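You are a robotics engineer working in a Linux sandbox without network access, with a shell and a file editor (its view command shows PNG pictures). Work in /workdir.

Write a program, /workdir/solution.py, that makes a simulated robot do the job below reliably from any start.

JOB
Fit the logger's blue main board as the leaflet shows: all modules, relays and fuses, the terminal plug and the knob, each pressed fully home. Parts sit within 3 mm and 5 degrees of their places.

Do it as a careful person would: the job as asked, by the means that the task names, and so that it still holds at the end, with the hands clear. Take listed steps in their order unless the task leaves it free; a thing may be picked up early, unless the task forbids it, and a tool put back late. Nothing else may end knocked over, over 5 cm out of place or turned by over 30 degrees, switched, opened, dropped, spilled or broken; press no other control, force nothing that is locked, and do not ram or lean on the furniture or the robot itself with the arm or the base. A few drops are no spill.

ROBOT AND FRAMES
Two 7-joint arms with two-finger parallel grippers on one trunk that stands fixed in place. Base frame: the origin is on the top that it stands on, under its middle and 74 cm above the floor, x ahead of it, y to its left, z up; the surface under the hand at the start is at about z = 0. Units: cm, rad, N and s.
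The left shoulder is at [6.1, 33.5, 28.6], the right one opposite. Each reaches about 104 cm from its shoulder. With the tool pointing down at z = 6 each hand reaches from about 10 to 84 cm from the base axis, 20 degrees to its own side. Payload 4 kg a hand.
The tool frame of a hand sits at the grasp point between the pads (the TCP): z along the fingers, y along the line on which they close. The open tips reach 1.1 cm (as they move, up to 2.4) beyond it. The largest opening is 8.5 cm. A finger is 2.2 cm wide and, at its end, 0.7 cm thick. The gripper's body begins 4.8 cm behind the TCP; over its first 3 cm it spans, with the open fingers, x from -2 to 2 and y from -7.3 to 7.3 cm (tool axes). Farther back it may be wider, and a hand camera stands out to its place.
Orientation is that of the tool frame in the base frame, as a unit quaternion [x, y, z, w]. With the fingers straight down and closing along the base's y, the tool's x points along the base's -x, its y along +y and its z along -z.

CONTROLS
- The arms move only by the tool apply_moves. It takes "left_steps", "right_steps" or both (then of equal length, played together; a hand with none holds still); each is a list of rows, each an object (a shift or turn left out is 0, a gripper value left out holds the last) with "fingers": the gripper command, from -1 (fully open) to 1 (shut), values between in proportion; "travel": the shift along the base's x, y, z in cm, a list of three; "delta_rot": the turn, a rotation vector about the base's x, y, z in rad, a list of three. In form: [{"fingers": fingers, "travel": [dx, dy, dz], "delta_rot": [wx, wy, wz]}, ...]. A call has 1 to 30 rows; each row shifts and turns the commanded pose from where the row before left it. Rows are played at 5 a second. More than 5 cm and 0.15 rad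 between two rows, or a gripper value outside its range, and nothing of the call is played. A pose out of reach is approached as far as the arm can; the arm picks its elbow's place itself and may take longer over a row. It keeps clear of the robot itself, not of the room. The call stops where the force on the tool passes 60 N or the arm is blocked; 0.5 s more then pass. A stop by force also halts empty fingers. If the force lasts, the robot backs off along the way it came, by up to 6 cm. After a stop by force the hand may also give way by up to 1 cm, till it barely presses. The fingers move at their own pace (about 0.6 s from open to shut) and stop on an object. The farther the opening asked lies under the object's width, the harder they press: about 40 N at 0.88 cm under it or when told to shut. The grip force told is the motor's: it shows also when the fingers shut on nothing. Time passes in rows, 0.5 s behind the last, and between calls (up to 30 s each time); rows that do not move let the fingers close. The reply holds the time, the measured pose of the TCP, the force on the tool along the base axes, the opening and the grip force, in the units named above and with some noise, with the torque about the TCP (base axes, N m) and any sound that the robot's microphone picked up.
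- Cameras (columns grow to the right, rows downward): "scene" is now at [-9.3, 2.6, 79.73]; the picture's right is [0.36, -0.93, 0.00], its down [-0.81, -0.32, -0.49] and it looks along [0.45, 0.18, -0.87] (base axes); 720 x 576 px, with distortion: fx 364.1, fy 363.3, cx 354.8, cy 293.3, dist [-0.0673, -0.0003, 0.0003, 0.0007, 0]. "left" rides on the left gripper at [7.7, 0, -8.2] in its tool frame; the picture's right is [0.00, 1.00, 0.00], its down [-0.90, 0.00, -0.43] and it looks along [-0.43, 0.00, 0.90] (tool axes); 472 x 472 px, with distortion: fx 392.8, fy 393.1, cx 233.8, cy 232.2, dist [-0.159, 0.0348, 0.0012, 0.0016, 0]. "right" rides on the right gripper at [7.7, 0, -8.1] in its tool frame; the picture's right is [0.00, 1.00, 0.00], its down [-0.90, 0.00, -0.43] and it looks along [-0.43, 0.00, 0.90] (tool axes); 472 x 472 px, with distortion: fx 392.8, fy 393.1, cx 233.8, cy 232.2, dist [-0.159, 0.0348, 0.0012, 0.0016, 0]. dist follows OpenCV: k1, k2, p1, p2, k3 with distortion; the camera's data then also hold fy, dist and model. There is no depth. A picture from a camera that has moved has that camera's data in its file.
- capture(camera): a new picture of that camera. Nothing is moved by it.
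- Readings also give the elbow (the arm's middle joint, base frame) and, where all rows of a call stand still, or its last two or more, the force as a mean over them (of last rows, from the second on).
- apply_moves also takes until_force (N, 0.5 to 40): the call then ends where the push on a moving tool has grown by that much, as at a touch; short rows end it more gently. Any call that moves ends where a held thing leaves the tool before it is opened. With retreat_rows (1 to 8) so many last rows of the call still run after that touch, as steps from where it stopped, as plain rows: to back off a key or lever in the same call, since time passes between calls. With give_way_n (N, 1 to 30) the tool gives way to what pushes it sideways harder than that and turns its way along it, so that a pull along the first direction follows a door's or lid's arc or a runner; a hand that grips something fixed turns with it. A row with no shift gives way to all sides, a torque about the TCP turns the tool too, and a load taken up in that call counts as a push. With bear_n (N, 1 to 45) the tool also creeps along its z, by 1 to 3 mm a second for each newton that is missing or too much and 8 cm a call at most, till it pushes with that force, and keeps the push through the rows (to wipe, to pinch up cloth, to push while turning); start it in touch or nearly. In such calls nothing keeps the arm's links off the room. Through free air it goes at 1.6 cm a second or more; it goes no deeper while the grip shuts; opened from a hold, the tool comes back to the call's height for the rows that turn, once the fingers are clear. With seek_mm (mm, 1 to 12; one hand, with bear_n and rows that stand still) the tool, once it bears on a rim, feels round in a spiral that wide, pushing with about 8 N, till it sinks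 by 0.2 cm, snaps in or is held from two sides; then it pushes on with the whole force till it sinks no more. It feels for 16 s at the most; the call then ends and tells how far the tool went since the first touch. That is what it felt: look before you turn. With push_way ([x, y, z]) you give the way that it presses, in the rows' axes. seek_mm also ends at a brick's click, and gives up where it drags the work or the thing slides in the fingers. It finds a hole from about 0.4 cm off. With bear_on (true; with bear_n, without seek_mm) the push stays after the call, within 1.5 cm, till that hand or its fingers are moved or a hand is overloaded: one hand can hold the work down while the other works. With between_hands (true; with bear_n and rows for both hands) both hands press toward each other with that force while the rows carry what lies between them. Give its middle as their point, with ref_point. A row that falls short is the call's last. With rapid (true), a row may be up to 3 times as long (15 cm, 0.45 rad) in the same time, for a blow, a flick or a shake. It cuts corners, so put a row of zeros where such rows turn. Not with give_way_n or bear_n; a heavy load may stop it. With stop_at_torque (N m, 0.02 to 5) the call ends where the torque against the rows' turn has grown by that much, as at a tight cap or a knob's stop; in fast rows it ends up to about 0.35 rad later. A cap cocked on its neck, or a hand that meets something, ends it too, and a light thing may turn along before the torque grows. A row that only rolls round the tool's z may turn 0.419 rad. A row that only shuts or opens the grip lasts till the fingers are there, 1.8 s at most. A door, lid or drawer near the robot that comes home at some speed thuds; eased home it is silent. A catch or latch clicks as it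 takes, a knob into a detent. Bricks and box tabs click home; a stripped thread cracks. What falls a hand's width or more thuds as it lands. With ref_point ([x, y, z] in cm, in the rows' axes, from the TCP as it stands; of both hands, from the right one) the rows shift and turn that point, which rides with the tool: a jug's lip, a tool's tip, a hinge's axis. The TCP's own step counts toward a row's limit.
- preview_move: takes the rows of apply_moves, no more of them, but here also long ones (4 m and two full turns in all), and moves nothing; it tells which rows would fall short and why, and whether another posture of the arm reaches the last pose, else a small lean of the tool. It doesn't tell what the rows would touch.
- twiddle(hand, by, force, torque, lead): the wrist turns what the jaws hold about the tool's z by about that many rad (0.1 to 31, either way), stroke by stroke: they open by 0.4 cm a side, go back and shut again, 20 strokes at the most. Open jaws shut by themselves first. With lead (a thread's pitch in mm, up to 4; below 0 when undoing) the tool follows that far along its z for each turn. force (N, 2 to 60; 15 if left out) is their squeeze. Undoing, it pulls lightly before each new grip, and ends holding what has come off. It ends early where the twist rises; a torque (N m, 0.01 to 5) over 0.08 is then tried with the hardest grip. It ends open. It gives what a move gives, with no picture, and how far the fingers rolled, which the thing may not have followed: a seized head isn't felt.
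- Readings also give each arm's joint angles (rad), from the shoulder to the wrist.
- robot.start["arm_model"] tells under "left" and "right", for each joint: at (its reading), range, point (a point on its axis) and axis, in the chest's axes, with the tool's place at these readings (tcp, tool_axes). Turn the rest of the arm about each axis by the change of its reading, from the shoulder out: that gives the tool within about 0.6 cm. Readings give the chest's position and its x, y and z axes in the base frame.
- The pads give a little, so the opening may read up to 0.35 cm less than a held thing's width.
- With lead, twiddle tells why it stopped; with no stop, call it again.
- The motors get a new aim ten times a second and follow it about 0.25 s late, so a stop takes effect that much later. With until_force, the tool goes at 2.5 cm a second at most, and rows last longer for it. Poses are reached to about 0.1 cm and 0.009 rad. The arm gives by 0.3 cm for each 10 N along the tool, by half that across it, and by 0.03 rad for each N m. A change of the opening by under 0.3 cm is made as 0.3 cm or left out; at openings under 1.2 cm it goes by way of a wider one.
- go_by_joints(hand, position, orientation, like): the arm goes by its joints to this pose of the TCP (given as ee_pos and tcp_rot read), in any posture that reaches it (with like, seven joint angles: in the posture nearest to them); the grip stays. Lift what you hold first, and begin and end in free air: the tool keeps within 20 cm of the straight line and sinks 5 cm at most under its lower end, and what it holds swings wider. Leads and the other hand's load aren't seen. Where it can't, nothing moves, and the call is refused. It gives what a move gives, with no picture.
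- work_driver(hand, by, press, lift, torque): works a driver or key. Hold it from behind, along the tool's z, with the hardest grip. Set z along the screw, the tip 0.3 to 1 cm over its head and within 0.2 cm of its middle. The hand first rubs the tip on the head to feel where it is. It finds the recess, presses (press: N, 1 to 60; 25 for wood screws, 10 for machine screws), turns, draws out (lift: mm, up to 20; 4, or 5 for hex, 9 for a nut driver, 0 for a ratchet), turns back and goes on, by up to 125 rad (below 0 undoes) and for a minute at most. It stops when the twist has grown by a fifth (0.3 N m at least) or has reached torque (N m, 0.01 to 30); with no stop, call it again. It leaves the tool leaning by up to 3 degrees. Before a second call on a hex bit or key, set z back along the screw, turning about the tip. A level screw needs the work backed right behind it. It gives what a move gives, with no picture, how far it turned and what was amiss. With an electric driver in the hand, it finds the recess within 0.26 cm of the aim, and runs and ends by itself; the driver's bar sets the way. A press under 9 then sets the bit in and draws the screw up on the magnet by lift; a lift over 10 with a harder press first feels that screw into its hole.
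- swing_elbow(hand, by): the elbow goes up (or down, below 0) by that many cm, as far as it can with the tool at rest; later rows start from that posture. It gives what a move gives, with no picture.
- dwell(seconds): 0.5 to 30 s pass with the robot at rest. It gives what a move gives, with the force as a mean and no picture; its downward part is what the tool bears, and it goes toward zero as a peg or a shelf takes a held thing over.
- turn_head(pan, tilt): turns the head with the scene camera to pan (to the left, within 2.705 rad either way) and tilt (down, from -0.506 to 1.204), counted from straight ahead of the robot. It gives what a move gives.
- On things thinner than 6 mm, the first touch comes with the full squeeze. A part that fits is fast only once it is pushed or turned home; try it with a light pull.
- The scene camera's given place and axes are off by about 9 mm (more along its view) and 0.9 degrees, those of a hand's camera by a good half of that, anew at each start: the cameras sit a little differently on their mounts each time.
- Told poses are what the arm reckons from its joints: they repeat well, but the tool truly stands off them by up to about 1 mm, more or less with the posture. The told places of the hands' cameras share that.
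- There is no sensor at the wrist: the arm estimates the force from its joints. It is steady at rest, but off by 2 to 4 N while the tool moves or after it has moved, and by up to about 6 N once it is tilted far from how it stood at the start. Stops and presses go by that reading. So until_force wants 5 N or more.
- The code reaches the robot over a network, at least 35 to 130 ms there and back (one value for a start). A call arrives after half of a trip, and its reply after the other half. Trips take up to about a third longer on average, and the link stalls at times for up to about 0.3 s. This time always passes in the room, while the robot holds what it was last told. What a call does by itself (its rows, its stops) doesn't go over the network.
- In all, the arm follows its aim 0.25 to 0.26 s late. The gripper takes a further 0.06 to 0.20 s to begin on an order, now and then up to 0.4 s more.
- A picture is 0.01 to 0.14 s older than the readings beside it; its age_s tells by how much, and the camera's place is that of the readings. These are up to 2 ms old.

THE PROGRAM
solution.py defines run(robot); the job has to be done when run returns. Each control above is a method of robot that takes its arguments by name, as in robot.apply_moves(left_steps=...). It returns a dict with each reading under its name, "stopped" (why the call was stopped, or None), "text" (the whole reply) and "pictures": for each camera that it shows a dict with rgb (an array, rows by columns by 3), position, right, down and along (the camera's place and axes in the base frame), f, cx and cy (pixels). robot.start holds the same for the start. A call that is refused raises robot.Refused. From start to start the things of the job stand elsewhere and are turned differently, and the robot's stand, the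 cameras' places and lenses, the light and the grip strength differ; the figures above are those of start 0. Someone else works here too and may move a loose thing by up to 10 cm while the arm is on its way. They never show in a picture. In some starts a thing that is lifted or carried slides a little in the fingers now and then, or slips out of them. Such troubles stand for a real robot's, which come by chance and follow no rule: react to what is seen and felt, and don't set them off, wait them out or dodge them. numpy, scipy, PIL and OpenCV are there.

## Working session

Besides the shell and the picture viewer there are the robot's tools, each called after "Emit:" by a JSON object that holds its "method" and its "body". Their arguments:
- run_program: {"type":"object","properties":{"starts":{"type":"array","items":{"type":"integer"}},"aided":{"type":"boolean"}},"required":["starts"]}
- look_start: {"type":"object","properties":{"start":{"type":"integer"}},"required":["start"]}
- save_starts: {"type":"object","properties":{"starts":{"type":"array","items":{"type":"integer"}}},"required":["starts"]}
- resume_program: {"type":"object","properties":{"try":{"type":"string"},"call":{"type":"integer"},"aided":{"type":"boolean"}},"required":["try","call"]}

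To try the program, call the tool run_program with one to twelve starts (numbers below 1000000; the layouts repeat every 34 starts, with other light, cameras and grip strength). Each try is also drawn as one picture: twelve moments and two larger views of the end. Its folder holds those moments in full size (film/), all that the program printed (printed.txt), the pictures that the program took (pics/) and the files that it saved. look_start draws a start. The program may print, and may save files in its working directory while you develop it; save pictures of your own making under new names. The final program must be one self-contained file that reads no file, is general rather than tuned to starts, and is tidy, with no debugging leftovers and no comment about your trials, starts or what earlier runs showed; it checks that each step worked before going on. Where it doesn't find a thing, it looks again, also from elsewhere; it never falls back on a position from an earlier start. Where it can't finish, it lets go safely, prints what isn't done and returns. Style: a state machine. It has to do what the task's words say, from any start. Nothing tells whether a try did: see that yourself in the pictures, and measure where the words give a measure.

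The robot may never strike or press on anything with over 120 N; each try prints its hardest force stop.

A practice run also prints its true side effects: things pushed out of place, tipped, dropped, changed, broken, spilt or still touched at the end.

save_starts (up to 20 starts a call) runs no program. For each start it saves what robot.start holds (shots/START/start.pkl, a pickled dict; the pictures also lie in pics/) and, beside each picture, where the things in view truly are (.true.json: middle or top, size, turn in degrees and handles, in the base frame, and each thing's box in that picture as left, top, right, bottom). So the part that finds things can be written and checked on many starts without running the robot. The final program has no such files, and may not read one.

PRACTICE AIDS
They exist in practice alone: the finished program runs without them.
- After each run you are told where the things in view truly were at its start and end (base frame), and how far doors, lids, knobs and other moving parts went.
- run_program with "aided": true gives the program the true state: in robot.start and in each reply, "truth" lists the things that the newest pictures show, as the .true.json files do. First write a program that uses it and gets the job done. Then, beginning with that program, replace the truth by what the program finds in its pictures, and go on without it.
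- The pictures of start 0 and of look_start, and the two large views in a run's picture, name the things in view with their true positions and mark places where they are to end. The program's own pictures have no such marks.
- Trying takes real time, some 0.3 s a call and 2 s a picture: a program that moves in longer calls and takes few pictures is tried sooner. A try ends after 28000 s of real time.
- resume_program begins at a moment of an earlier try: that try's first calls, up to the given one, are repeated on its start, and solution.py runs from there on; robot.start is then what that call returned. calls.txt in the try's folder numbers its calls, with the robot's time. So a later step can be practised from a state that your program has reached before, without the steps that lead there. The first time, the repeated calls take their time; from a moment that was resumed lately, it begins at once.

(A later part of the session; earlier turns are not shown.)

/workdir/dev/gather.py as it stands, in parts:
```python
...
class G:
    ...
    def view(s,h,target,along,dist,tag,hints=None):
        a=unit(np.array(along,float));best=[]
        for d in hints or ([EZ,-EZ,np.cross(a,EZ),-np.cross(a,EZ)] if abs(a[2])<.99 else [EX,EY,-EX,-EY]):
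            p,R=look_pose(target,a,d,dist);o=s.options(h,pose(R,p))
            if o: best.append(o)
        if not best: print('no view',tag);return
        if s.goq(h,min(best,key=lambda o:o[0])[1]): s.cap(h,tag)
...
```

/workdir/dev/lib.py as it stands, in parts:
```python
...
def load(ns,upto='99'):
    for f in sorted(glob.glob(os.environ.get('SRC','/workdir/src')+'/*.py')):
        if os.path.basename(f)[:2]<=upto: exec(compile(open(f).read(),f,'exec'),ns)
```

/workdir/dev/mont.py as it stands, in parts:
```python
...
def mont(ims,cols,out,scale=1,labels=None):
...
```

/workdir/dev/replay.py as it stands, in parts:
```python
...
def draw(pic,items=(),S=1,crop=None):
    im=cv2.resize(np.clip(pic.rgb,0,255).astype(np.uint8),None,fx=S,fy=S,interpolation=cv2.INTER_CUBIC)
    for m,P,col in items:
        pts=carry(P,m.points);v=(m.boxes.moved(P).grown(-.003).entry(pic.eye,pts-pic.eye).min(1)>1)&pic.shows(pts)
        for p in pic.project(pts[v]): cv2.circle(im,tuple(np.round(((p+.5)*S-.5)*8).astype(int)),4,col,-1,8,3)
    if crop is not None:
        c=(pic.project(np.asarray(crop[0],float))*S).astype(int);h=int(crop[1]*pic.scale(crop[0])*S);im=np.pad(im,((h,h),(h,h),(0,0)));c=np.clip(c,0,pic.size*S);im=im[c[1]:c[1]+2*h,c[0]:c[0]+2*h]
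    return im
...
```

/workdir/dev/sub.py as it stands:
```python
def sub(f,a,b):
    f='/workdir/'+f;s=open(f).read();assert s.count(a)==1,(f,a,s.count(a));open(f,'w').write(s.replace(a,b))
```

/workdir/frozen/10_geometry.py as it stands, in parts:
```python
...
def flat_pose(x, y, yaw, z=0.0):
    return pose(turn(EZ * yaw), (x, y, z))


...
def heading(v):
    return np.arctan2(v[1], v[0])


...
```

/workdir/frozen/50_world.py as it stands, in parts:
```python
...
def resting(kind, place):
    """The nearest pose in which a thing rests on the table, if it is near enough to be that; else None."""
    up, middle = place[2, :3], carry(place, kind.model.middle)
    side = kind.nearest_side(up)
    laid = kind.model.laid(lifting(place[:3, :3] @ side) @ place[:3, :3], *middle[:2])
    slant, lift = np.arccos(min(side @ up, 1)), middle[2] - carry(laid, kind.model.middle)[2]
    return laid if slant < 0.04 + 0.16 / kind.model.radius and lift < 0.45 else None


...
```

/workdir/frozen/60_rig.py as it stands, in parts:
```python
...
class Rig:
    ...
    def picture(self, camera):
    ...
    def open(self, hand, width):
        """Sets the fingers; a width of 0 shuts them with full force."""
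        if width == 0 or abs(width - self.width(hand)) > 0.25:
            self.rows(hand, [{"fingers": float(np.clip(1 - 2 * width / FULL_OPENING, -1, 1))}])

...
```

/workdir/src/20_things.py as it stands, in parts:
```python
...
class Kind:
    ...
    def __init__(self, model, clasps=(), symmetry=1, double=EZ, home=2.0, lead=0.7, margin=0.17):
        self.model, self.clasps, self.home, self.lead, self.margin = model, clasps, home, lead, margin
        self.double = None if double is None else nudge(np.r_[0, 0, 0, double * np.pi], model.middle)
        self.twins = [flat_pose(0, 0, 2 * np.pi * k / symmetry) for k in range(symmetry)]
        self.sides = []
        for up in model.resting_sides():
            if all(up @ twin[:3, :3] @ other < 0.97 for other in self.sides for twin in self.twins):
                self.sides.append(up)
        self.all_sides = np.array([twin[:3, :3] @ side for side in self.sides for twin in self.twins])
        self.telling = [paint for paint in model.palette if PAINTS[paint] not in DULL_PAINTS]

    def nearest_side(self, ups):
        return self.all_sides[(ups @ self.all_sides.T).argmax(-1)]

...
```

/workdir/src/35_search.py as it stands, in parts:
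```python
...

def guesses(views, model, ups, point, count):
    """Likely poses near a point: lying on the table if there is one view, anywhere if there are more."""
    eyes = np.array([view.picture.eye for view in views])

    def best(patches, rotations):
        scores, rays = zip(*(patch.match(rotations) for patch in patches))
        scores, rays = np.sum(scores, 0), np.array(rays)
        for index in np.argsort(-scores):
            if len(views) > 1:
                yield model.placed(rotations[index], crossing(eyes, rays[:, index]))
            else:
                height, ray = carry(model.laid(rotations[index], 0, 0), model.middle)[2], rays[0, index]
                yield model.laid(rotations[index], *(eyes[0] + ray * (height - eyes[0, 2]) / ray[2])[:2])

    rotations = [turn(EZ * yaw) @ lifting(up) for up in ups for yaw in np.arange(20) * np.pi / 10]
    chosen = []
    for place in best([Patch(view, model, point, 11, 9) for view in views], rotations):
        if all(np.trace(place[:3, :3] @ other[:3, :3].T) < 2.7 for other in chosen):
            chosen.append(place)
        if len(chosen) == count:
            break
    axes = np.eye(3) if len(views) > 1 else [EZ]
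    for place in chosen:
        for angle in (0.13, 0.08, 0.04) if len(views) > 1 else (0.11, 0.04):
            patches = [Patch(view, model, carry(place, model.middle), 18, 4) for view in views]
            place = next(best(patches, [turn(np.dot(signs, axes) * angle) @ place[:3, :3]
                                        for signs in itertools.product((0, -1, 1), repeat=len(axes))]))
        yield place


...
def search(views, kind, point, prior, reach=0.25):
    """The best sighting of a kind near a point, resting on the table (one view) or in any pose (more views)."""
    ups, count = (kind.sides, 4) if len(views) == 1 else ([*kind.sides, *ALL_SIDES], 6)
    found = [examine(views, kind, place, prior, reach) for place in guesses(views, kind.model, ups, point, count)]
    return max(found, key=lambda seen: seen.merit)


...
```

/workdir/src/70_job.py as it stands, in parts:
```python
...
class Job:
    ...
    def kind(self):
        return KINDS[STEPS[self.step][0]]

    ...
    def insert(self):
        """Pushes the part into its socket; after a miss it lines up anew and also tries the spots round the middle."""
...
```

```bash
cd /workdir; sed -n 261,520p src/70_job.py; cat src/65_moves.py
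```

```text
        if rig.sink(hand, part.place @ move.grip, 10) > 0.3:
            raise Setback("the fingers met something on their way to the part")
        return self.pick

    def pick(self):
        """Grips the part, notes how it looks in the fingers and lifts it."""
        rig, world, part, move, hand = self.rig, self.world, self.part, self.move, self.move.hand
        rig.open(hand, 0)
        tool = rig.tool(hand)
        expected = tool @ pinched(inverse(tool) @ part.place, move.grip)
        fit, model = fit_gripped(world.masked(rig.picture(hand), part), self.kind.model, tool, expected)
        as_planned = -0.4 < rig.width(hand) - move.width < 0.25 and fit.support > 0.35
        if not (as_planned or move.rough and rig.width(hand) > 0.15):
            rig.open(hand, move.width + GAPE)
            raise Setback("the fingers did not close on the part as planned")
        self.mover.hold = Hold(hand, part, rig.width(hand), inverse(tool) @ fit.place, model)
        world.forget(part)
        if rig.rise(hand, STANDOFF):
            raise Setback("the part would not lift")
        self.banned.discard(move.key)
        self.fumbles = 0
        return self.carry

    def measure_hold(self):
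        """Follows the part in the fingers; returns the hand's picture and whether the part shows in it."""
        hold = self.mover.hold
        self.mover.check_hold()
        picture, tool = self.rig.picture(hold.hand), self.rig.tool(hold.hand)
        fit = fit_held(self.world.masked(picture), hold.model, tool, tool @ hold.offset)
        if fit.support > 0.4:
            hold.offset = inverse(tool) @ fit.place
        return picture, fit.support > 0.4

    def without_part(self, picture, margin):
        return picture.behind(self.kind.model.solid.grown(margin).moved(self.mover.held_place()))

    def carry(self):
        """Takes the part to above its next station."""
        self.mover.travel(self.move.hand, self.move.postures[1])
        return self.watch if self.move.end.where == "board" else self.set_down

    def watch(self):
        """Brings the free hand's camera to the side of the socket, if there is room for it."""
        with suppress(Unreachable):
            self.mover.watch(self.move.end.place)
        return self.line_up

    def let_go(self, station):
        """Opens the fingers and draws the hand back; the part is then at the station."""
        rig, mover, hand = self.rig, self.mover, self.move.hand
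        place, grip = mover.held_place(), inverse(mover.hold.offset)
        clear = mover.planner(self.kind).passage(hand, Station(place, station.where), grip, self.move.width, SLACK)
        self.part = Thing(self.kind, station.place, station.where, True, mover.hold.part.lead)
        self.world.loose.append(self.part)
        mover.hold, self.pressed = None, False
        rig.open(hand, self.move.width + GAPE)
        rig.glide(hand, raised(rig.aims[hand], STANDOFF) if clear is None else clear, 1.0)

    def set_down(self):
        """Lowers the part till it touches the table."""
        rig, mover, world, move, hand = self.rig, self.mover, self.world, self.move, self.move.hand
        world.observe(self.without_part(self.measure_hold()[0], 0.6))
        grip, hover = inverse(mover.hold.offset), Station(raised(move.end.place, 0.3))
        self.standoff(hover, grip)
        if rig.sink(hand, hover.place @ grip, 8) < 0.15:
            rig.rise(hand, -0.8, 0.06, until_force=5)
        rig.ease_off(hand)
        if mover.shape(hand, 0).moved(rig.tool(hand)).bottom() > 0.9:
            world.note_obstacle(mover.held_place()[:3, 3])
            raise Setback("something is under the part")
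        self.let_go(move.end)
        return self.inspect

    def sight_socket(self):
        """Measures the held part and its socket in the same pictures; tells whether the board shows in them."""
        rig, world, end, hold = self.rig, self.world, self.move.end, self.mover.hold
        own, held = self.measure_hold()
        boards = [world.sight_board(self.without_part(own, 0.1))]
        if boards[0] is not None:
            end.place = boards[0] @ end.socket
        if not self.mover.is_parked(OTHER[hold.hand]):
            side, tool = rig.picture(OTHER[hold.hand]), rig.tool(hold.hand)
            boards.append(world.sight_board(self.without_part(side, 0.5)))
            if boards[1] is not None:
                side.pose = end.place @ inverse(boards[1] @ end.socket) @ side.pose
                fit = fit_watched([world.masked(own), world.masked(side)], self.kind.model, hold.model, tool,
                                  tool @ hold.offset)
                if fit.support > 0.55:
                    held, hold.offset = True, inverse(tool) @ fit.place
        if not held:
            raise Setback("the part is not in the fingers as it should be")
        self.standoff(end, inverse(hold.offset))
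        return any(board is not None for board in boards)

    def steer(self, depth, aside=(0, 0, 0), step=0.8, **options):
        """Sends the held part to a depth below the rim of its socket."""
        place = raised(self.move.end.place @ pose(place=aside), self.kind.lead - depth)
        return self.rig.glide(self.move.hand, place @ inverse(self.mover.hold.offset), step, **options)

    def in_socket(self):
        """Where the held part is: across its socket, and below the rim."""
        x, y, z = (inverse(self.move.end.place) @ self.mover.held_place())[:3, 3]
        return np.array([x, y, 0.0]), self.kind.lead - z

    def line_up(self):
        """Brings the part over its socket and measures both again from there."""
        if self.in_socket()[1] > -2:
            self.rig.rise(self.move.hand, self.in_socket()[1] + 1.2)
        if not self.sight_socket() and not self.review_room(self.rig.picture("scene")):
            raise Setback("the board doesn't show where it was")
        if self.steer(-0.8, until_force=10):
            raise Setback("something is in the way over the socket")
        self.sight_socket()
        self.steer(-0.35, until_force=FEELING)
        self.rig.snapped = False
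        return self.insert

    def push(self, aside):
        """Pushes the held part down at a spot of its socket; tells whether it has gone in."""
        rig, lead = self.rig, self.kind.lead
        for force in (SEATING, 1.4 * SEATING):
            self.steer(lead + force * GIVE, aside, 0.1, until_force=force)
            if rig.snapped:
                return True
            if self.in_socket()[1] > 0.3 * lead:
                self.sight_socket()
            aside, depth = self.in_socket()
            if depth > lead + 0.3:
                raise Setback("the part has passed by its socket")
            if depth < 0.3 * lead or np.linalg.norm(aside) > 0.35:
                return False
        return True

    def insert(self):
        """Pushes the part into its socket; after a miss it lines up anew and also tries the spots round the middle."""
        end, again = self.move.end, self.misses % 2
        for index, aside in enumerate(SPOTS if again else SPOTS[:1]):
            if index:
                self.rig.rise(self.move.hand, self.in_socket()[1] + 0.3)
                self.steer(-0.3, aside)
            if self.push(aside):
                self.rig.ease_off(self.move.hand)
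                self.let_go(end)
                return self.verify
        self.misses += 1
        if not again:
            return self.line_up
        self.banned.add(self.move.key)
        self.mover.hold.part.lead = -CLEAR_LEAD * (self.misses % 4 == 0)
        raise Setback("the part does not go into its socket")

    def press(self):
        """Pushes the part home from above with the shut fingers."""
        rig, model = self.rig, self.kind.model
        top = self.world.seat(self.step) @ pose(place=(self.kind.clasps[0].frame[0, 3], 0, model.high[2]))
        tools = [(3 * abs(lean) + (quarter % 2 == 0), top @ pose(turn(EZ * quarter * np.pi / 2) @ turn(EY * lean)
                                                                @ FINGERS_DOWN) @ pose(place=-EZ * tip_reach(0)))
                 for quarter in range(4) for lean in (0, -0.3, 0.3)]
        hand = self.mover.reach([(cost, hand, raised(tool, 4)) for cost, tool in tools for hand in HANDS],
                                0, self.part, 0.1, 3.6)
        rig.snapped, self.pressed = False, True
        rig.rise(hand, -3.0, until_force=10)
        rig.rise(hand, -1.3 - PRESSING * GIVE, 0.1, until_force=PRESSING)
        rig.rise(hand, 5.0)
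        return self.verify

    def verify(self):
        """Measures how the part sits on the board; it is home once it is down and has snapped or been pressed."""
        world, pictures, middle = self.world, [], carry(self.world.seat(self.step), self.kind.model.middle)
        while len(pictures) < 2:
            picture = self.mover.look(middle, CLOSE, (0.75, 0.95), sameness(pictures, middle), without=self.part)
            pictures.append(picture)
            if not world.register(picture):
                continue
            height = world.height_over_seat(self.step, picture, self.part)
            if height is not None and height < 0.2 and (self.rig.snapped or self.pressed):
                world.forget(self.part)
                world.fitted.add(self.step)
                return self.next_step
            if height is not None and height < self.kind.lead - 0.25 and not self.pressed:
                return self.press
        raise Setback("the part is not home")

    # -------------------------------------------------------------- setbacks and the end

    def back_off(self):
        """Raises each hand that is low over the table."""
        for hand in HANDS:
            tool = self.rig.tool(hand)
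            height = self.mover.shape(hand, 0).moved(tool).bottom()
            if height < 7:
                self.rig.glide(hand, raised(tool, 7.5 - height), 1.0)

    def recover(self):
        """Gets clear, lays down a part that is still held and starts the step anew."""
        mover, hold = self.mover, self.mover.hold
        self.back_off()
        if hold is None:
            return self.overlook
        self.review_room(self.rig.picture("scene"))
        mover.check_hold()
        self.move = mover.planner(self.kind).set_aside(hold.hand, mover.held_place(), inverse(hold.offset), hold.width)
        if self.move is None:
            raise Setback("there is no place to lay the part down")
        return self.carry

    def final_check(self):
        """Looks over the whole board from two sides and presses again what doesn't show as home."""
        world, pictures = self.world, []
        doubtful, middle = set(world.fitted), world.board[:3, 3] + 3 * EZ
        while doubtful and len(pictures) < 4 and not self.reviewed:
            picture = self.mover.look(middle, 22, (0.55, 0.75), sameness(pictures, middle))
            pictures.append(picture)
            world.register(picture)
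            heights = {step: world.height_over_seat(step, picture) for step in doubtful}
            doubtful = {step for step, height in heights.items() if height is None or height > 0.22}
        if self.reviewed or not doubtful:
            return self.finish
        self.reviewed = True
        world.fitted -= doubtful
        world.loose += [Thing(KINDS[STEPS[step][0]], world.seat(step), "board", True, CLEAR_LEAD) for step in doubtful]
        return self.next_step

    def finish(self):
        """Lets go, takes the hands away and tells what is left undone."""
        rig, mover = self.rig, self.mover
        try:
            if mover.hold:
                hand = mover.hold.hand
                rig.sink(hand, raised(rig.tool(hand), -mover.shape(hand, 0).moved(rig.tool(hand)).bottom()), FEELING)
                mover.hold = None
                rig.open(hand, min(rig.width(hand) + GAPE, FULL_OPENING))
            self.back_off()
            mover.park(*HANDS)
        except Setback as setback:
            print(f"The arms could not be parked: {setback}.")
        undone = [name for step, (name, _, _) in enumerate(STEPS) if step not in self.world.fitted]
        print(f"Not fitted: {', '.join(undone)} ({self.trouble})." if undone else "All parts are fitted.")


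def run(robot):
    Job(robot).run()
# ---------------------------------------------------------------------------- moving and looking

CARRYING_FLOOR, EMPTY_FLOOR, UNSEEN_FLOOR = 5.0, 9.0, 30.0


@dataclass
class Hold:
    """A part in a hand: its pose in the tool frame, and its model as the hand's camera saw it when it was gripped."""
    hand: str
    part: Thing
    width: float
    offset: np.ndarray
    model: Model


def pinched(offset, grip):
    """A part's pose in the tool frame once the pads have centred it and turned it flat between them."""
    planned = inverse(grip)
    step = difference(offset, planned, planned[:3, 3])
    return nudge(step * (1, 0, 1, 0, 1, 0), planned[:3, 3]) @ planned


def view_poses(point, distance, slants):
    """Camera poses that look at a point from these angles off the vertical, from all sides and with all rolls."""
    ways = [level(side) * np.sin(slant) + EZ * np.cos(slant) for slant in slants
            for side in (np.arange(12) * np.pi / 6 if slant else [0])]
    return np.array([pose(lifting(way).T @ turn(EZ * roll) @ turn(EX * np.pi), point + distance * way)
                     for way in ways for roll in EIGHTHS])


def sameness(pictures, point):
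    """The cost of camera poses that would show a point from the same side as earlier pictures do."""
    sides = np.reshape([unit(picture.eye - point) for picture in pictures], (-1, 3))
    return lambda cameras: 8 * np.maximum(unit(cameras[:, :3, 3] - point) @ sides.T - 0.6, 0).sum(1)


class Mover:
    """Moves the arms through what is known of the world; one works while the other is parked."""

    def __init__(self, rig, world):
        self.rig, self.world, self.rests, self.hold = rig, world, {}, None

    def choose_rests(self):
        for hand in HANDS:
            rest = parked(Space(self.rig.chains[hand], self.world.obstacles(), np.empty((0, 4))))
            self.rests[hand] = self.rig.posture(hand) if rest is None else rest

    def space(self, hand, without=None, as_is=False):
        """The room for an arm, with the other one as it is, or else parked or on its way down with a part."""
        other, chains = OTHER[hand], self.rig.chains
        balls = arm_balls(chains[other], self.rig.posture(other) if as_is or self.holds(other) else self.rests[other])
        if self.holds(other) and not as_is:
            balls = np.vstack([balls + (0, 0, -depth, 0.5) for depth in np.linspace(0, STANDOFF, 3)])
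        return Space(chains[hand], self.world.obstacles(without), balls)

    def planner(self, kind, without=None, **options):
        return Planner(kind, {hand: self.space(hand, without) for hand in HANDS},
                       {hand: self.rig.posture(hand) for hand in HANDS}, self.world.table, **options)

    def holds(self, hand):
        return self.hold is not None and self.hold.hand == hand

    def held_place(self):
        return self.rig.tool(self.hold.hand) @ self.hold.offset

    def check_hold(self):
        if self.rig.width(self.hold.hand) < 0.4 * self.hold.width:
            raise Dropped("the fingers are empty")

    def shape(self, hand, margin, width=None):
        load = [self.hold.part.kind.model.solid.moved(self.hold.offset)] if self.holds(hand) else []
        return Boxes.join([hand_boxes(width or self.rig.width(hand), margin), *load])

    def is_parked(self, hand):
        return self.rig.stands_as(hand, self.rests[hand])

    def route(self, hand, goal, floor=EMPTY_FLOOR):
        """Waypoints to a posture, kept low if the hand holds a part; or None."""
        space = self.space(hand, as_is=True)
        ceilings = (13, 20, np.inf, np.inf, np.inf) if self.holds(hand) else (np.inf, np.inf)
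        for band in [(CARRYING_FLOOR if self.holds(hand) else floor, ceiling) for ceiling in ceilings]:
            waypoints = Router(space, self.shape(hand, 0.2), self.rig.posture(hand), goal, *band).route()
            if waypoints:
                return waypoints
        return None

    def follow(self, hand, waypoints):
        for waypoint in waypoints:
            for q in between(self.rig.posture(hand), waypoint, 1.0)[1:]:
                self.rig.take_posture(hand, q)
                if self.holds(hand):
                    self.check_hold()

    def park(self, *hands, floor=EMPTY_FLOOR):
        hands = [hand for hand in hands if not self.holds(hand)]
        for hand in 2 * hands:
            if not self.is_parked(hand):
                self.follow(hand, self.route(hand, self.rests[hand], floor) or [])
        if not all(self.is_parked(hand) for hand in hands):
            raise Setback("no route to park an arm")

    def travel(self, hand, goal):
        self.park(OTHER[hand])
        waypoints = self.route(hand, goal)
        if waypoints is None:
            raise Setback("no route for the arm")
        self.follow(hand, waypoints)

    def reach(self, options, width, without=None, margin=1.5, onward=0.0):
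        """Goes to the cheapest of several (cost, hand, tool pose) with room for an opening and to sink onward."""
        spaces, found = {hand: self.space(hand, without) for hand in HANDS}, []
        for cost, hand, tool in sorted(options, key=lambda option: option[0]):
            if len(found) >= 40 or (len(found) >= 4 and cost > min(found)[0] - 0.5):
                break
            tools, shape = [tool, raised(tool, -onward)][:1 + (onward > 0)], self.shape(hand, margin, max(width, self.rig.width(hand)))
            if spaces[hand].hand_gap(tools, shape).min() > 0:
                q, strain = spaces[hand].postures(tools, shape)
                strain += 0.35 * np.abs(q - self.rig.posture(hand)).max(1) + 0.6 * (not self.is_parked(OTHER[hand]))
                found += [(cost + strain.min(), hand, q[strain.argmin()].tolist())] if len(q) else []
        for _, hand, q in sorted(found)[:3]:
            self.park(OTHER[hand])
            waypoints = self.route(hand, np.array(q))
            if waypoints:
                with suppress(Unreachable):
                    self.follow(hand, waypoints)
                    self.rig.open(hand, width)
                    return hand
        raise Unreachable("no posture for the hand")

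    def face(self, point, distance, slants, rate=None, hands=HANDS, without=None):
        """Gives a hand's camera a free line of sight to a point; rate gives the cost of each camera pose."""
        cameras = np.vstack([view_poses(point, distance * farther, slants) for farther in (1.0, 1.17, 1.4)])
        costs = np.repeat((0.0, 0.8, 1.8), len(cameras) // 3) + (rate(cameras) if rate else 0)
        around = self.world.obstacles(without)
        around = around[around.distance(point)[0] > 0.3]
        costs += 6 * (around.entry(point, cameras[:, :3, 3] - point).min(1) < 1)
        options = []
        for hand in hands:
            tools = cameras @ inverse(self.rig.cameras[hand] @ self.rig.mounts[hand])
            high = hand_boxes(FULL_OPENING, 0).bottoms(tools) > 4.3
            options += [(cost + 1 + tool[2, 2], hand, tool) for cost, tool in zip(costs[high], tools[high])]
        return self.reach(options, FULL_OPENING)

    def look(self, *view, **options):
        return self.rig.picture(self.face(*view, **options))

    def watch(self, place):
        """Lets the free hand face the held part's way to a place, across the line of sight of the hand that holds it."""
        hand, model, rig = self.hold.hand, self.hold.part.kind.model, self.rig
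        place = raised(place, self.hold.part.kind.lead + 0.8)
        tool, middle, points = place @ inverse(self.hold.offset), carry(place, model.middle), carry(place, model.points)
        screen = Boxes.join([self.world.obstacles(), model.boxes.grown(-0.003).moved(place),
                             hand_boxes(rig.width(hand), 1.0, 0.2).moved(tool)]).near(middle, 20)
        own_line = unit((tool @ rig.cameras[hand])[:3, 3] - middle)

        def rate(cameras):
            eyes = cameras[::8, :3, 3]
            worth = np.array([(screen.entry(eye, points - eye).min(1) > 1).sum() for eye in eyes])
            worth = worth * (1 - (unit(eyes - middle) @ own_line) ** 2)
            return np.repeat(6 * (1 - worth / worth.max()), 8)

        self.face(middle, 24, (0.85, 1.05, 1.25), rate, (OTHER[hand],))
```

```bash
cd /workdir; cat /tmp/t2.py; echo ------; cat /tmp/t3.py; echo -----; cat dev/lib.py; echo ----; cat dev/replay.py; echo; cat dev/t_stereo.py
```

```text
import sys;sys.path.insert(0,'/workdir/dev')
from replay import *
log=readlog('22_1');cks=checkpoints(folder('22_1'))
ims=[]
def cap(r,w,part,pics):
    for p in pics[-2:]: ims.append(draw(p,[(part.kind.model,r[0].place,(255,0,0))],3,(part.middle,2.2)))
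after(World,'measure',cap)
for a,b in zip(cks,cks[1:]):
    if a[1]=='inspect' and a[0]>745 :
        job,name=job_at('22_1',a[0],a[1],b[0],log);t=time.time()
        try: job.inspect()
        except (Setback,Diverged) as e: print(e)
        print('measure %.1fs'%(time.time()-t))
mont([cv2.resize(i,(300,300)) for i in ims[:24]],6,'/workdir/viz/a.png',1)
------
import sys;sys.path.insert(0,'/workdir/dev')
from replay import *
import devrun
OUT=[]
def cap(r,w,part,pics):
    if nm(part.kind)=='knob':
        t=[t for t in rec().truth if t['name']=='silver knob'];b=[t for t in rec().truth if t['name']=='blue main board']
        if t: OUT.append((run,rec().pics,[w.evidence(p,part) for p in pics],r[0].place,t[0]))
after(World,'measure',cap)
for run in ('22_1','22_31','21_1','21_12','20_2'):
  log=readlog(run);cks=checkpoints(folder(run))
  for a,b in zip(cks,cks[1:]):
    if a[1]=='inspect':
        job,name=job_at(run,a[0],a[1],b[0],log)
        if job.step!=9: continue
        try: job.inspect()
        except (Setback,Diverged) as e: pass
for o in OUT:
    for v in o[2]: v.maps={}
pickle.dump(OUT,open('/workdir/dev/knobs.pkl','wb'))
up=[o for o in OUT if o[4]['tilt']<5];print(len(OUT),len(up))
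ims=[]
for o in up:
    for v in o[2][:2]: ims.append(cv2.resize(draw(v.picture,[(KINDS['knob'].model,o[3],(255,0,0))],6,(carry(o[3],[0,0,.84]),1.6)),(440,440)))
mont(ims[:12],4,'/workdir/viz/a.png',1)
-----
import glob,os
def load(ns,upto='99'):
    for f in sorted(glob.glob(os.environ.get('SRC','/workdir/src')+'/*.py')):
        if os.path.basename(f)[:2]<=upto: exec(compile(open(f).read(),f,'exec'),ns)
----
"""replay.py RUN CALL [STATE]: runs the Job from a checkpoint on the recorded replies"""
import sys,glob;sys.path.insert(0,'/workdir/dev')
from devrun import *
import devrun
from mont import mont
def folder(n): return glob.glob('/workdir/runs/%03d_*'%int(n) if '_' not in str(n) else '/workdir/runs/%03d_start%s'%(int(n.split('_')[0]),n.split('_')[1]))[0]
def readlog(n):
    f=open(folder(n)+'/log.pkl','rb');out=[]
    while True:
        try: out.append(pickle.load(f))
        except EOFError: return out
class Diverged(BaseException): pass
class Fake:
    class Refused(Exception): pass
    def __init__(s,log,n,stop=1e9): s.log=log;s.n=n;s.start=log[0][2];s.stop=stop
    def __getattr__(s,name):
        def f(**kw):
            s.n+=1
            if s.n>=len(s.log) or s.n>s.stop or s.log[s.n][0]!=name: raise Diverged(s.n,name)
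            if isinstance(s.log[s.n][2],str): raise s.Refused(s.log[s.n][2])
            return s.log[s.n][2]
        return f
def job_at(run,call,state=None,stop=1e9,log=None):
    cks=checkpoints(folder(run));n,name,pics,b=[c for c in cks if c[0]<=call and state in(None,c[1])][-1]
    r=Rec(Fake(log or readlog(run),n-cks[0][0],stop-cks[0][0]),False);r.n=n;r.pics=pics;job=loadck(b,r);J[0]=job
    for k,v in World().__dict__.items(): job.world.__dict__.setdefault(k,v)
    return job,name
PICS=[]
after(Rig,'picture',lambda r,*a:PICS.append(r))
def play(run,call,stop=1e9,state=None,log=None):
    job,name=job_at(run,call,state,stop,log)
    if name!='survey': job.survey=getattr(job,name)
    try: job.run()
    except Diverged as e: print('diverged',e)
    return job
if os.path.exists('/workdir/viz/a.png'): os.remove('/workdir/viz/a.png')
def pic_at(job,log,call,first=0):
    """the Picture of a logged capture, and the rig set to that moment"""
    k=call-first;job.rig.reply=next(o for n,kw,o in log[k::-1] if isinstance(o,dict) and 'left_width' in o);job.rig.robot.r.n=k-1
    return job.rig.picture(log[k][1]['camera'])
def draw(pic,items=(),S=1,crop=None):
    im=cv2.resize(np.clip(pic.rgb,0,255).astype(np.uint8),None,fx=S,fy=S,interpolation=cv2.INTER_CUBIC)
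    for m,P,col in items:
        pts=carry(P,m.points);v=(m.boxes.moved(P).grown(-.003).entry(pic.eye,pts-pic.eye).min(1)>1)&pic.shows(pts)
        for p in pic.project(pts[v]): cv2.circle(im,tuple(np.round(((p+.5)*S-.5)*8).astype(int)),4,col,-1,8,3)
    if crop is not None:
        c=(pic.project(np.asarray(crop[0],float))*S).astype(int);h=int(crop[1]*pic.scale(crop[0])*S);im=np.pad(im,((h,h),(h,h),(0,0)));c=np.clip(c,0,pic.size*S);im=im[c[1]:c[1]+2*h,c[0]:c[0]+2*h]
    return im
if __name__=='__main__': play(sys.argv[1],int(sys.argv[2]),int(sys.argv[3]) if len(sys.argv)>3 else 1e9)

import sys,glob,pickle,time;sys.path.insert(0,'/workdir/dev')
import lib;lib.load(globals())
np.set_printoptions(precision=2,suppress=True,linewidth=220)
class U(pickle.Unpickler):
    def find_class(s,m,n): return globals()[n] if m=='devrun' else super().find_class(m,n)
C=[c for f in sorted(glob.glob('/workdir/dev/stereo_*.pkl')) for c in U(open(f,'rb')).load()]
for c in C:
    for p in c['pics']: p.rgb=p.rgb.astype(np.float32);p.smooth=p.smooth.astype(np.float32)
C=[c for c in C if c['truth'] and c['tboard'] and c['truth']['tilt']<30]
def err(c,P):
    m=KINDS[c['kind']].model;tb=np.array(c['tboard']['centre'])*(1,1,0)+(0,0,.08)
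    d=carry(P,m.middle)-c['board'][:3,3]-(np.array(c['truth']['centre'])-tb)
    return np.r_[d,np.degrees(np.arccos(min(P[2,2],1)))-c['truth']['tilt']]
def slid(c,rng,size=1):
    m=KINDS[c['kind']].model;t=c['tool'];P=c['prev'];a=rng.uniform(0,6.3);r=rng.uniform(.2,.6)*size
    return nudge(np.r_[r*(t[:3,0]*np.cos(a)+t[:3,2]*np.sin(a)),t[:3,1]*rng.uniform(-.17,.17)*size],carry(P,m.middle))@P
def evaluate(fn,seeds=(None,0,1),show=.2,kinds=None):
    E={}
    for i,c in enumerate(C):
        if kinds and c['kind'] not in kinds: continue
        for s in seeds:
            start=c['prev'] if s is None else slid(c,np.random.default_rng(1000*s+i))
            P,note=fn(c,start);e=err(c,P);E.setdefault((c['kind'].split()[-1],s is not None),[]).append(e)
            if np.linalg.norm(e[:2])>show or abs(e[3])>5: print('  ',c['run'],c['n'],c['kind'],s,e,note)
    for k,e in sorted(E.items()):
        e=np.array(e);h=np.linalg.norm(e[:,:2],axis=1);print(k,len(e),'xy med %.2f max %.2f  z %.2f max %.2f tilt med %.1f max %.1f'%(np.median(h),h.max(),np.median(e[:,2]),abs(e[:,2]).max(),np.median(abs(e[:,3])),abs(e[:,3]).max()))
def mono(c,start):
    f=fit_held(c['pics'][0],c['seen'],c['tool'],start);return f.place,'%.2f'%f.support
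def fit_multi(pictures, models, place, prior, reaches, anchor=None, ws=(1,1)):
    anchor = place if anchor is None else anchor
    for reach in reaches:
        middle = carry(place, models[0].middle)
        found = [measure_edges(picture, model, place, reach, None) for picture,model in zip(pictures,models)]
        points, slope, offset, weight = (np.concatenate([getattr(edges, name) for edges in found]) for name in ("points", "slope", "offset", "weight"))
        which=np.concatenate([np.full(len(e.offset),k) for k,e in enumerate(found)]).astype(int);W=np.array(ws)[which]
        rows = np.c_[slope, np.cross(points - middle, slope)]
        strayed, step = difference(place, anchor, middle), np.zeros(6)
        for width in reach * np.array([1.0, 0.6, 0.35, 0.25, 0.25]):
            trust = W*weight / (1 + ((offset - rows @ step) / width) ** 2) ** 2
            information = rows.T @ (rows * trust[:, None])
            step = np.linalg.solve(information + prior, rows.T @ (offset * trust) - prior @ strayed)
        place = nudge(step, middle) @ place
    on_edge = (np.abs(offset - rows @ step) < 0.8) & (weight > 0.1)
    f=Fit(place, information, on_edge.sum() / max(len(on_edge), 1), int(on_edge.sum()))
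    f.sups=np.array([on_edge[which==k].sum()/max((which==k).sum(),1) for k in range(len(pictures))]);f.ns=np.array([(which==k).sum() for k in range(len(pictures))])
    return f
```

```bash
cd /workdir; cat src/55_plan.py; cat dev/t_sides.py
```

```text
# ---------------------------------------------------------------------------- planning grips and transfers

GAPE = 1.0          # how much wider than a part the fingers open
STANDOFF = 5.5      # the hand comes and goes straight from this far above a part
STEEPEST = 1.15     # the farthest that the tool leans from straight down
HANDLING = 2.0      # the cost of setting a part down on the way
EASY = 3.0          # a move that costs less isn't worth improving
SLACK = 0.2         # by so much a measured place may eat into the room that was planned round the hand
CAMERA_LINE = unit(np.array([-7.7, 0, 9.5]))
FINGERS_DOWN = turn(EY * np.pi)
RELEASES = [turn(EX * roll) @ turn(EY * lean) @ FINGERS_DOWN
            for roll in (0, -0.3, 0.3, -0.6, 0.6) for lean in np.linspace(-1.35, 1.35, 19)]


@dataclass
class Move:
    """One arm takes a part to a station; grip is the tool's pose in the part's frame."""
    hand: str
    grip: np.ndarray
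    width: float
    postures: tuple
    end: Station
    cost: float
    key: tuple = None
    rough: bool = False


def approaches(clasps, count):
    """So many ways to come at each clasp: for each way its clasp, and the tool pose with the tips at its middle."""
    held, tools = [], []
    for clasp_, angle, side in itertools.product(clasps, np.arange(count) * 2 * np.pi / count, (1, -1)):
        along = level(angle)
        rotation = np.array([np.cross(side * EZ, along), side * EZ, along]).T
        held.append(clasp_)
        tools.append(clasp_.frame @ pose(rotation, -along * tip_reach(clasp_.width)))
    return held, np.array(tools)


class Planner:
    """Chooses arm, grip and stations for one part; spaces hold everything but that part."""

    def __init__(self, kind, spaces, postures, table, banned=(), rough=()):
        self.kind, self.spaces, self.now, self.table, self.banned = kind, spaces, postures, table, banned
        self.boxes = next(iter(spaces.values())).boxes
        self.clasps, self.tools = approaches([*kind.clasps, *rough], 36 if rough else 72)
        self.awkward, self.reach = lru_cache(None)(self._awkward), lru_cache(None)(self._reach)

    def _awkward(self, station):
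        """The cost of each approach at a station (inf where the hand can't be there)."""
        tools = station.place @ self.tools
        lean, roll = np.arccos(np.clip(-tools[:, 2, 2], -1, 1)), np.abs(tools[:, 2, 1])
        cost = 0.9 * lean ** 2 + 0.4 * lean + 3 * roll + 0.5 * np.array([clasp_.dislike for clasp_ in self.clasps])
        if station.where == "board":
            cost += 0.8 * lean + 0.5 * np.abs(np.arccos(np.clip(-tools[:, 2, :3] @ CAMERA_LINE, -1, 1)) - 0.7)
        cost[(lean > STEEPEST) | (roll > 0.65)] = np.inf
        open_ = np.nonzero(np.isfinite(cost))[0]
        gaps = self.boxes.near(station.place[:3, 3], 25).clearance(tools[open_], body_boxes(3.0), 1.5) if len(open_) else 0
        cost[open_] += np.where(gaps > -0.4, 0.25 * (1.5 - gaps), np.inf)
        return cost

    def _reach(self, station, index, hand):
        """Postures above a station from which an arm can make an approach, with their strain."""
        tool, space = station.place @ self.tools[index], self.spaces[hand]
        if space.hand_gap(tool, body_boxes(3.0))[0] < -0.4:
            return np.empty((0, 7)), np.empty(0)
        return space.postures([raised(tool, STANDOFF), tool], hand_boxes(3.0, 0.3))

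    def pads(self, index, stations):
        """Slides the pads over a clasp as far as the surroundings allow: the best grip and its cost."""
        clasp_, tool, margin = self.clasps[index], self.tools[index], self.kind.margin
        middle = clasp_.frame[:3, 3]
        around = Boxes.join([self.kind.model.solid.grown(-0.04)]
                            + [self.boxes.moved(inverse(station.place)).near(middle, 7) for station in stations])
        fingers = finger_boxes(clasp_.width + 2 * margin, clasp_.width + GAPE).grown(margin)
        steps = np.linspace(-0.96, 0.96, 25)
        face = carry(clasp_.frame, np.array(list(itertools.product(steps, steps, [0]))) * clasp_.half)
        across, along = ((face - middle) @ tool[:3, :3])[:, [0, 2]].T
        shifts = np.linspace(-1.2, 1.2, 17)

        def grips(depths):
            out = np.tile(tool, (len(shifts), 1, 1))
            out[:, :3, 3] += np.outer(shifts, tool[:3, 0]) + np.outer(depths, tool[:3, 2])
            return out

        clear, blocked = np.full(len(shifts), along.min()), np.full(len(shifts), min(along.max(), 2.6 + along.min()))
        for _ in range(7):
            depths = (clear + blocked) / 2
            free = around.clearance(grips(depths), fingers, 0.01) > 0
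            clear, blocked = np.where(free, depths, clear), np.where(free, blocked, depths)
        covered = (np.abs(across - shifts[:, None]) < 1.1) & (along < clear[:, None])
        area = covered.mean(1) * 4 * clasp_.half[0] * clasp_.half[1]
        centres = covered @ face / np.maximum(covered.sum(1), 1)[:, None]
        off_axis = np.abs((centres * (1, 1, 0)) @ np.cross(EZ, tool[:3, 1]))
        cost = 0.6 / np.sqrt(area + 1e-6) + 0.6 * off_axis + 0.1 * np.abs(shifts)
        best = cost.argmin()
        return (grips(clear)[best], cost[best]) if area[best] > 0.06 else (None, np.inf)

    def passage(self, hand, station, grip, width, slack=0.0):
        """The standoff from which the open hand has a straight way to a grip: above it, else aslant; or None."""
        tool, shape = station.place @ grip, hand_boxes(width, 0.3 - slack, 0.02 - slack, width + GAPE)
        own, jaws = self.kind.model.solid.moved(station.place), hand_boxes(width + GAPE, -0.05 - slack)
        sideways = unit(np.cross(tool[:3, 1], EZ))
        slants = [np.cross(sideways, tool[:3, 1]) + sideways * slope for slope in (0, 0.4, -0.4, 0.9, -0.9, 1.6, -1.6)]
        for way in [EZ] if station.where == "board" else [EZ, *slants]:
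            tools = np.array([pose(place=way / way[2] * height) @ tool for height in (0, 0.3, 0.7, 1.2, 2, 3.5, STANDOFF)])
            if own.clearance(tools[1:], jaws).min() > 0 and self.spaces[hand].hand_gap(tools, shape).min() > 0:
                return tools[-1]
        return None

    def transfer(self, start, end, limit=np.inf):
        """The cheapest move between two stations that costs less than the limit, or None."""
        best, costs = None, self.awkward(start) + self.awkward(end) + end.cost
        for index in np.argsort(costs)[:90]:
            if costs[index] + 1.2 >= limit or (best and costs[index] > costs.min() + 1.5 + 0.2 * best.cost):
                break
            grip, width = None, self.clasps[index].width
            for hand in self.spaces:
                if (hand, index) in self.banned or not all(len(self.reach(s, index, hand)[0]) for s in (start, end)):
                    continue
                (first, first_strain), (last, last_strain) = (self.reach(s, index, hand) for s in (start, end))
                pairs = (np.abs(first[:, None] - last) @ (0.2, 0.2, 0.2, 0.1, 0.2, 0.25, 0.08) + last_strain
                         + (first_strain + 0.15 * np.abs(first - self.now[hand]).max(1))[:, None])
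                if costs[index] + pairs.min() + 0.2 >= limit:
                    continue
                if grip is None:
                    grip, grip_cost = self.pads(index, (start, end))
                if grip is None:
                    break
                cost = costs[index] + pairs.min() + grip_cost
                if cost < limit and all(self.passage(hand, s, grip, width) is not None for s in (start, end)):
                    a, b = np.unravel_index(pairs.argmin(), pairs.shape)
                    best, limit = Move(hand, grip, width, (first[a], last[b]), end, cost, (hand, index)), cost
        return best

    def cheapest(self, start, ends, limit=np.inf):
        best = None
        for end in ends:
            if not best or best.cost > EASY:
                best = self.transfer(start, end, best.cost if best else limit) or best
        return best

    def free_spots(self, start, goal, count):
        """Roomy points of the table, not far off the way between two points, with their costs."""
        spots = CELLS[::2, ::2][self.table.inset(CELLS[::2, ::2]) > 12]
        room = self.boxes[1:].distance(spots + 0.3 * EZ).min(1) - self.kind.model.radius
        tall = next(iter(self.spaces.values())).large.distance(spots + 5 * EZ).min(1)
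        bases = np.array([np.linalg.norm((spots - space.chain.shoulder)[:, :2], axis=1)
                          for space in self.spaces.values()])
        cost = (0.012 * (np.linalg.norm(spots - start, axis=1) + np.linalg.norm(spots - goal, axis=1))
                + 0.15 * np.maximum(7 - room, 0) + 0.04 * np.maximum(18 - tall, 0)
                + 0.015 * np.maximum(np.abs(bases - 48) - 12, 0).sum(0) + 0.05 * np.maximum(22 - bases.min(0), 0)
                + 0.05 * np.maximum(22 - np.linalg.norm(spots, axis=1), 0))
        cost[(room < 3) | (bases.min(0) < 13) | (np.linalg.norm(spots, axis=1) < 14)] = np.inf
        cost -= cost.min()
        for _ in range(count):
            best = cost.argmin()
            if np.isfinite(cost[best]):
                yield spots[best], cost[best]
                cost = np.where(np.linalg.norm(spots - spots[best], axis=1) < 11, np.inf, cost)

    def detour(self, start, goals, limit):
        """The first of two moves by way of the table, where the part is set upright, or else as it lies now."""
        best, sides = None, [up for up in self.kind.sides if up[2] > 0.99]
        sides += [up for up in [self.kind.nearest_side(start.place[2, :3])] if abs(up[2]) < 0.4]
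        spots = list(self.free_spots(start.place[:3, 3], goals[0].place[:3, 3], 6 if limit == np.inf else 2))
        for up, (spot, cost) in itertools.product(sides, spots):
            stations = [Station(self.kind.model.laid(turn(EZ * yaw) @ lifting(up), *spot[:2]), "table", cost + 1 - up[2])
                        for yaw in EIGHTHS]
            firsts = [self.transfer(start, station, limit - HANDLING - 2) for station in stations]
            for first in sorted(filter(None, firsts), key=lambda move: move.cost)[:4]:
                second = self.cheapest(first.end, goals, limit - HANDLING - first.cost)
                if second:
                    best, limit = first, first.cost + HANDLING + second.cost
            if best:
                break
        return best

    def plan(self, start, goals):
        """The next move toward one of the goals: straight there, or by way of the table; else None."""
        best = self.cheapest(start, goals)
        if best and best.cost < 2 * HANDLING + 3:
            return best
        return self.detour(start, goals, best.cost if best else np.inf) or best

    def releases(self, grip, width):
        """Ways to let a held part go on the table, the best first: cost, the part's rotation, its height to fall."""
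        model, shape = self.kind.model, hand_boxes(width, 0.4, 0.03, width + GAPE)
        rotations = np.array([*map(lifting, self.kind.all_sides), *(tool @ grip[:3, :3].T for tool in RELEASES)])
        places = np.array([pose(rotation) for rotation in rotations])
        tools, ups = places @ grip, rotations[:, 2]
        falls = np.maximum(model.solid.bottoms(places) - shape.bottoms(tools), 0)
        landings = self.kind.landing(unit(ups[:, None] + 0.1 * CORNERS[[0, 3, 5, 6]]).reshape(-1, 3)).reshape(-1, 4, 3)
        costs = (4 * np.arccos(landings[..., 2].clip(-1, 1)) + 2 * np.linalg.norm(landings - ups[:, None], axis=2)).mean(1)
        costs += falls + 0.5 * falls ** 2 + 1 + tools[:, 2, 2] + np.abs(tools[:, 2, 1])
        costs[tools[:, 2, 2] > -0.2] = np.inf
        return [(costs[k], rotations[k], falls[k]) for k in np.argsort(costs)[:12]]

    def set_aside(self, hand, place, grip, width, firsts=None):
        """A move that takes a gripped part to the open table and leaves it as near to upright as it can; or None."""
        firsts = np.array([self.now[hand]]) if firsts is None else firsts
        spots = list(self.free_spots(place[:3, 3], place[:3, 3], 5))
        for (_, rotation, fall), (spot, _) in itertools.product(self.releases(grip, width), spots):
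            moves = []
            for yaw in EIGHTHS:
                station = Station(self.kind.model.laid(turn(EZ * yaw) @ rotation, *spot[:2], fall))
                tool = station.place @ grip
                lasts, strain = self.spaces[hand].postures([raised(tool, STANDOFF), tool], hand_boxes(3.0, 0.3))
                if len(lasts) and self.passage(hand, station, grip, width, SLACK / 2) is not None:
                    pairs = 0.3 * np.abs(firsts[:, None] - lasts).sum(2) + strain
                    a, b = np.unravel_index(pairs.argmin(), pairs.shape)
                    moves.append(Move(hand, grip, width, (firsts[a], lasts[b]), station, pairs.min()))
            if moves:
                return min(moves, key=lambda move: move.cost)
        return None

    def tumble(self, start):
        """A move that takes the part by any grip and sets it aside; chance keeps it from being the same each time."""
        costs, options = self.awkward(start), []
        for index in np.nonzero(np.isfinite(costs))[0]:
            grip, cost = self.pads(index, (start,))
            if grip is not None:
                release = self.releases(grip, self.clasps[index].width)[0][0]
                options.append((0.5 * costs[index] + cost + release + RANDOM.random(), index, grip))
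        for (_, index, grip), hand in itertools.product(sorted(options), RANDOM.permutation(HANDS).tolist()):
            clasp_, (firsts, strain) = self.clasps[index], self.reach(start, index, hand)
            if len(firsts) and self.passage(hand, start, grip, clasp_.width) is not None:
                move = self.set_aside(hand, start.place, grip, clasp_.width, firsts[strain < strain.min() + 0.7])
                if move:
                    return replace(move, rough=clasp_.rough)
        return None
from t_plan import *
for step,(name,x,y) in enumerate(STEPS):
    if step in(5,7): continue
    k=KINDS[name]
    for up in k.sides:
        w,C,P=setup(int(sys.argv[1]))
        for i in range(step+1):
            w.loose.remove([t for t in w.loose if t.kind is KINDS[STEPS[i][0]]][0])
            if i<step: w.fitted.add(i)
        th=Thing(k,k.model.laid(turn(EZ*1.)@lifting(up),22,-12));w.loose.append(th)
        print(name[:4],up.round(1).tolist(),solve(w,C,P,th,step),end=' | ',flush=True)
```

```bash
cd /workdir; export OMP_NUM_THREADS=1 OPENBLAS_NUM_THREADS=1
python3 - <<'E'
import sys;sys.path.insert(0,'dev')
from sub import sub
sub('src/35_search.py','''def guesses(views, model, ups, point, count):
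    """Likely poses near a point: lying on the table if there is one view, anywhere if there are more."""
    eyes = np.array([view.picture.eye for view in views])
''','''def guesses(views, kind, ups, point, count):
    """Likely poses near a point: lying on the table if there is one view, anywhere if there are more."""
    model, eyes = kind.model, np.array([view.picture.eye for view in views])
''')
sub('src/35_search.py','''        if all(np.trace(place[:3, :3] @ other[:3, :3].T) < 2.7 for other in chosen):
''','''        if all(np.sum((place @ twin * other)[:3, :3]) < 2.7 for other in chosen for twin in kind.twins):
''')
sub('src/35_search.py','guesses(views, kind.model, ups, point, count)]','guesses(views, kind, ups, point, count)]')
sub('src/50_world.py','''    side = kind.nearest_side(up)
    laid =''','''    side = kind.nearest_side(up)
    if kind.rolls:
        place = place @ flat_pose(0, 0, heading(up) - heading(side))
        up = place[2, :3]
    laid =''')
sub('src/20_things.py','''        self.sides = []
''','''        self.rolls, self.sides = symmetry > 2, []
''')
E
cat > /tmp/t4.py <<'E'
import sys;sys.path.insert(0,'/workdir/dev')
from replay import *
import devrun
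class U(pickle.Unpickler):
    def find_class(s,m,n): return getattr(devrun,n) if m=='devrun' else super().find_class(m,n)
OUT=U(open('/workdir/dev/knobs.pkl','rb')).load()
print(OUT[0][4])
ims=[]
for o in OUT:
    print(o[0],o[1],len(o[2]),o[4]['tilt'],o[4]['centre'])
    if o[4]['tilt']>5:
        for v in o[2][:2]: ims.append(cv2.resize(draw(v.picture,[],6,(np.array(o[4]['centre']),1.7)),(330,330)))
mont(ims[:18],6,'/workdir/viz/a.png',1)
E
python3 /tmp/t4.py
```

```text
{'name': 'silver knob', 'centre': [22.4, -19.4, 0.9], 'size': [2.0, 2.0, 1.7], 'yaw': -155.0, 'tilt': 0, 'foot_top_z': [0.0, 1.7]}
22_1 760 2 0 [22.4, -19.4, 0.9]
22_1 809 2 90 [41.1, 23.6, 1.0]
22_1 831 2 90 [41.2, 23.5, 1.0]
22_1 853 2 90 [41.3, 23.5, 1.0]
22_1 884 2 90 [41.8, 23.0, 1.0]
22_1 965 2 0 [40.0, 22.0, 0.9]
22_1 1032 2 90 [41.7, 24.2, 1.0]
22_1 1084 2 90 [40.8, 22.9, 1.0]
22_1 1108 2 90 [40.9, 23.0, 1.0]
22_1 1131 2 90 [40.7, 22.9, 1.0]
22_1 1157 2 90 [40.9, 22.9, 1.0]
22_31 614 2 0 [24.2, 3.0, 0.9]
21_1 914 2 0 [22.4, -19.4, 0.9]
21_12 762 2 0 [28.0, -16.7, 0.9]
```

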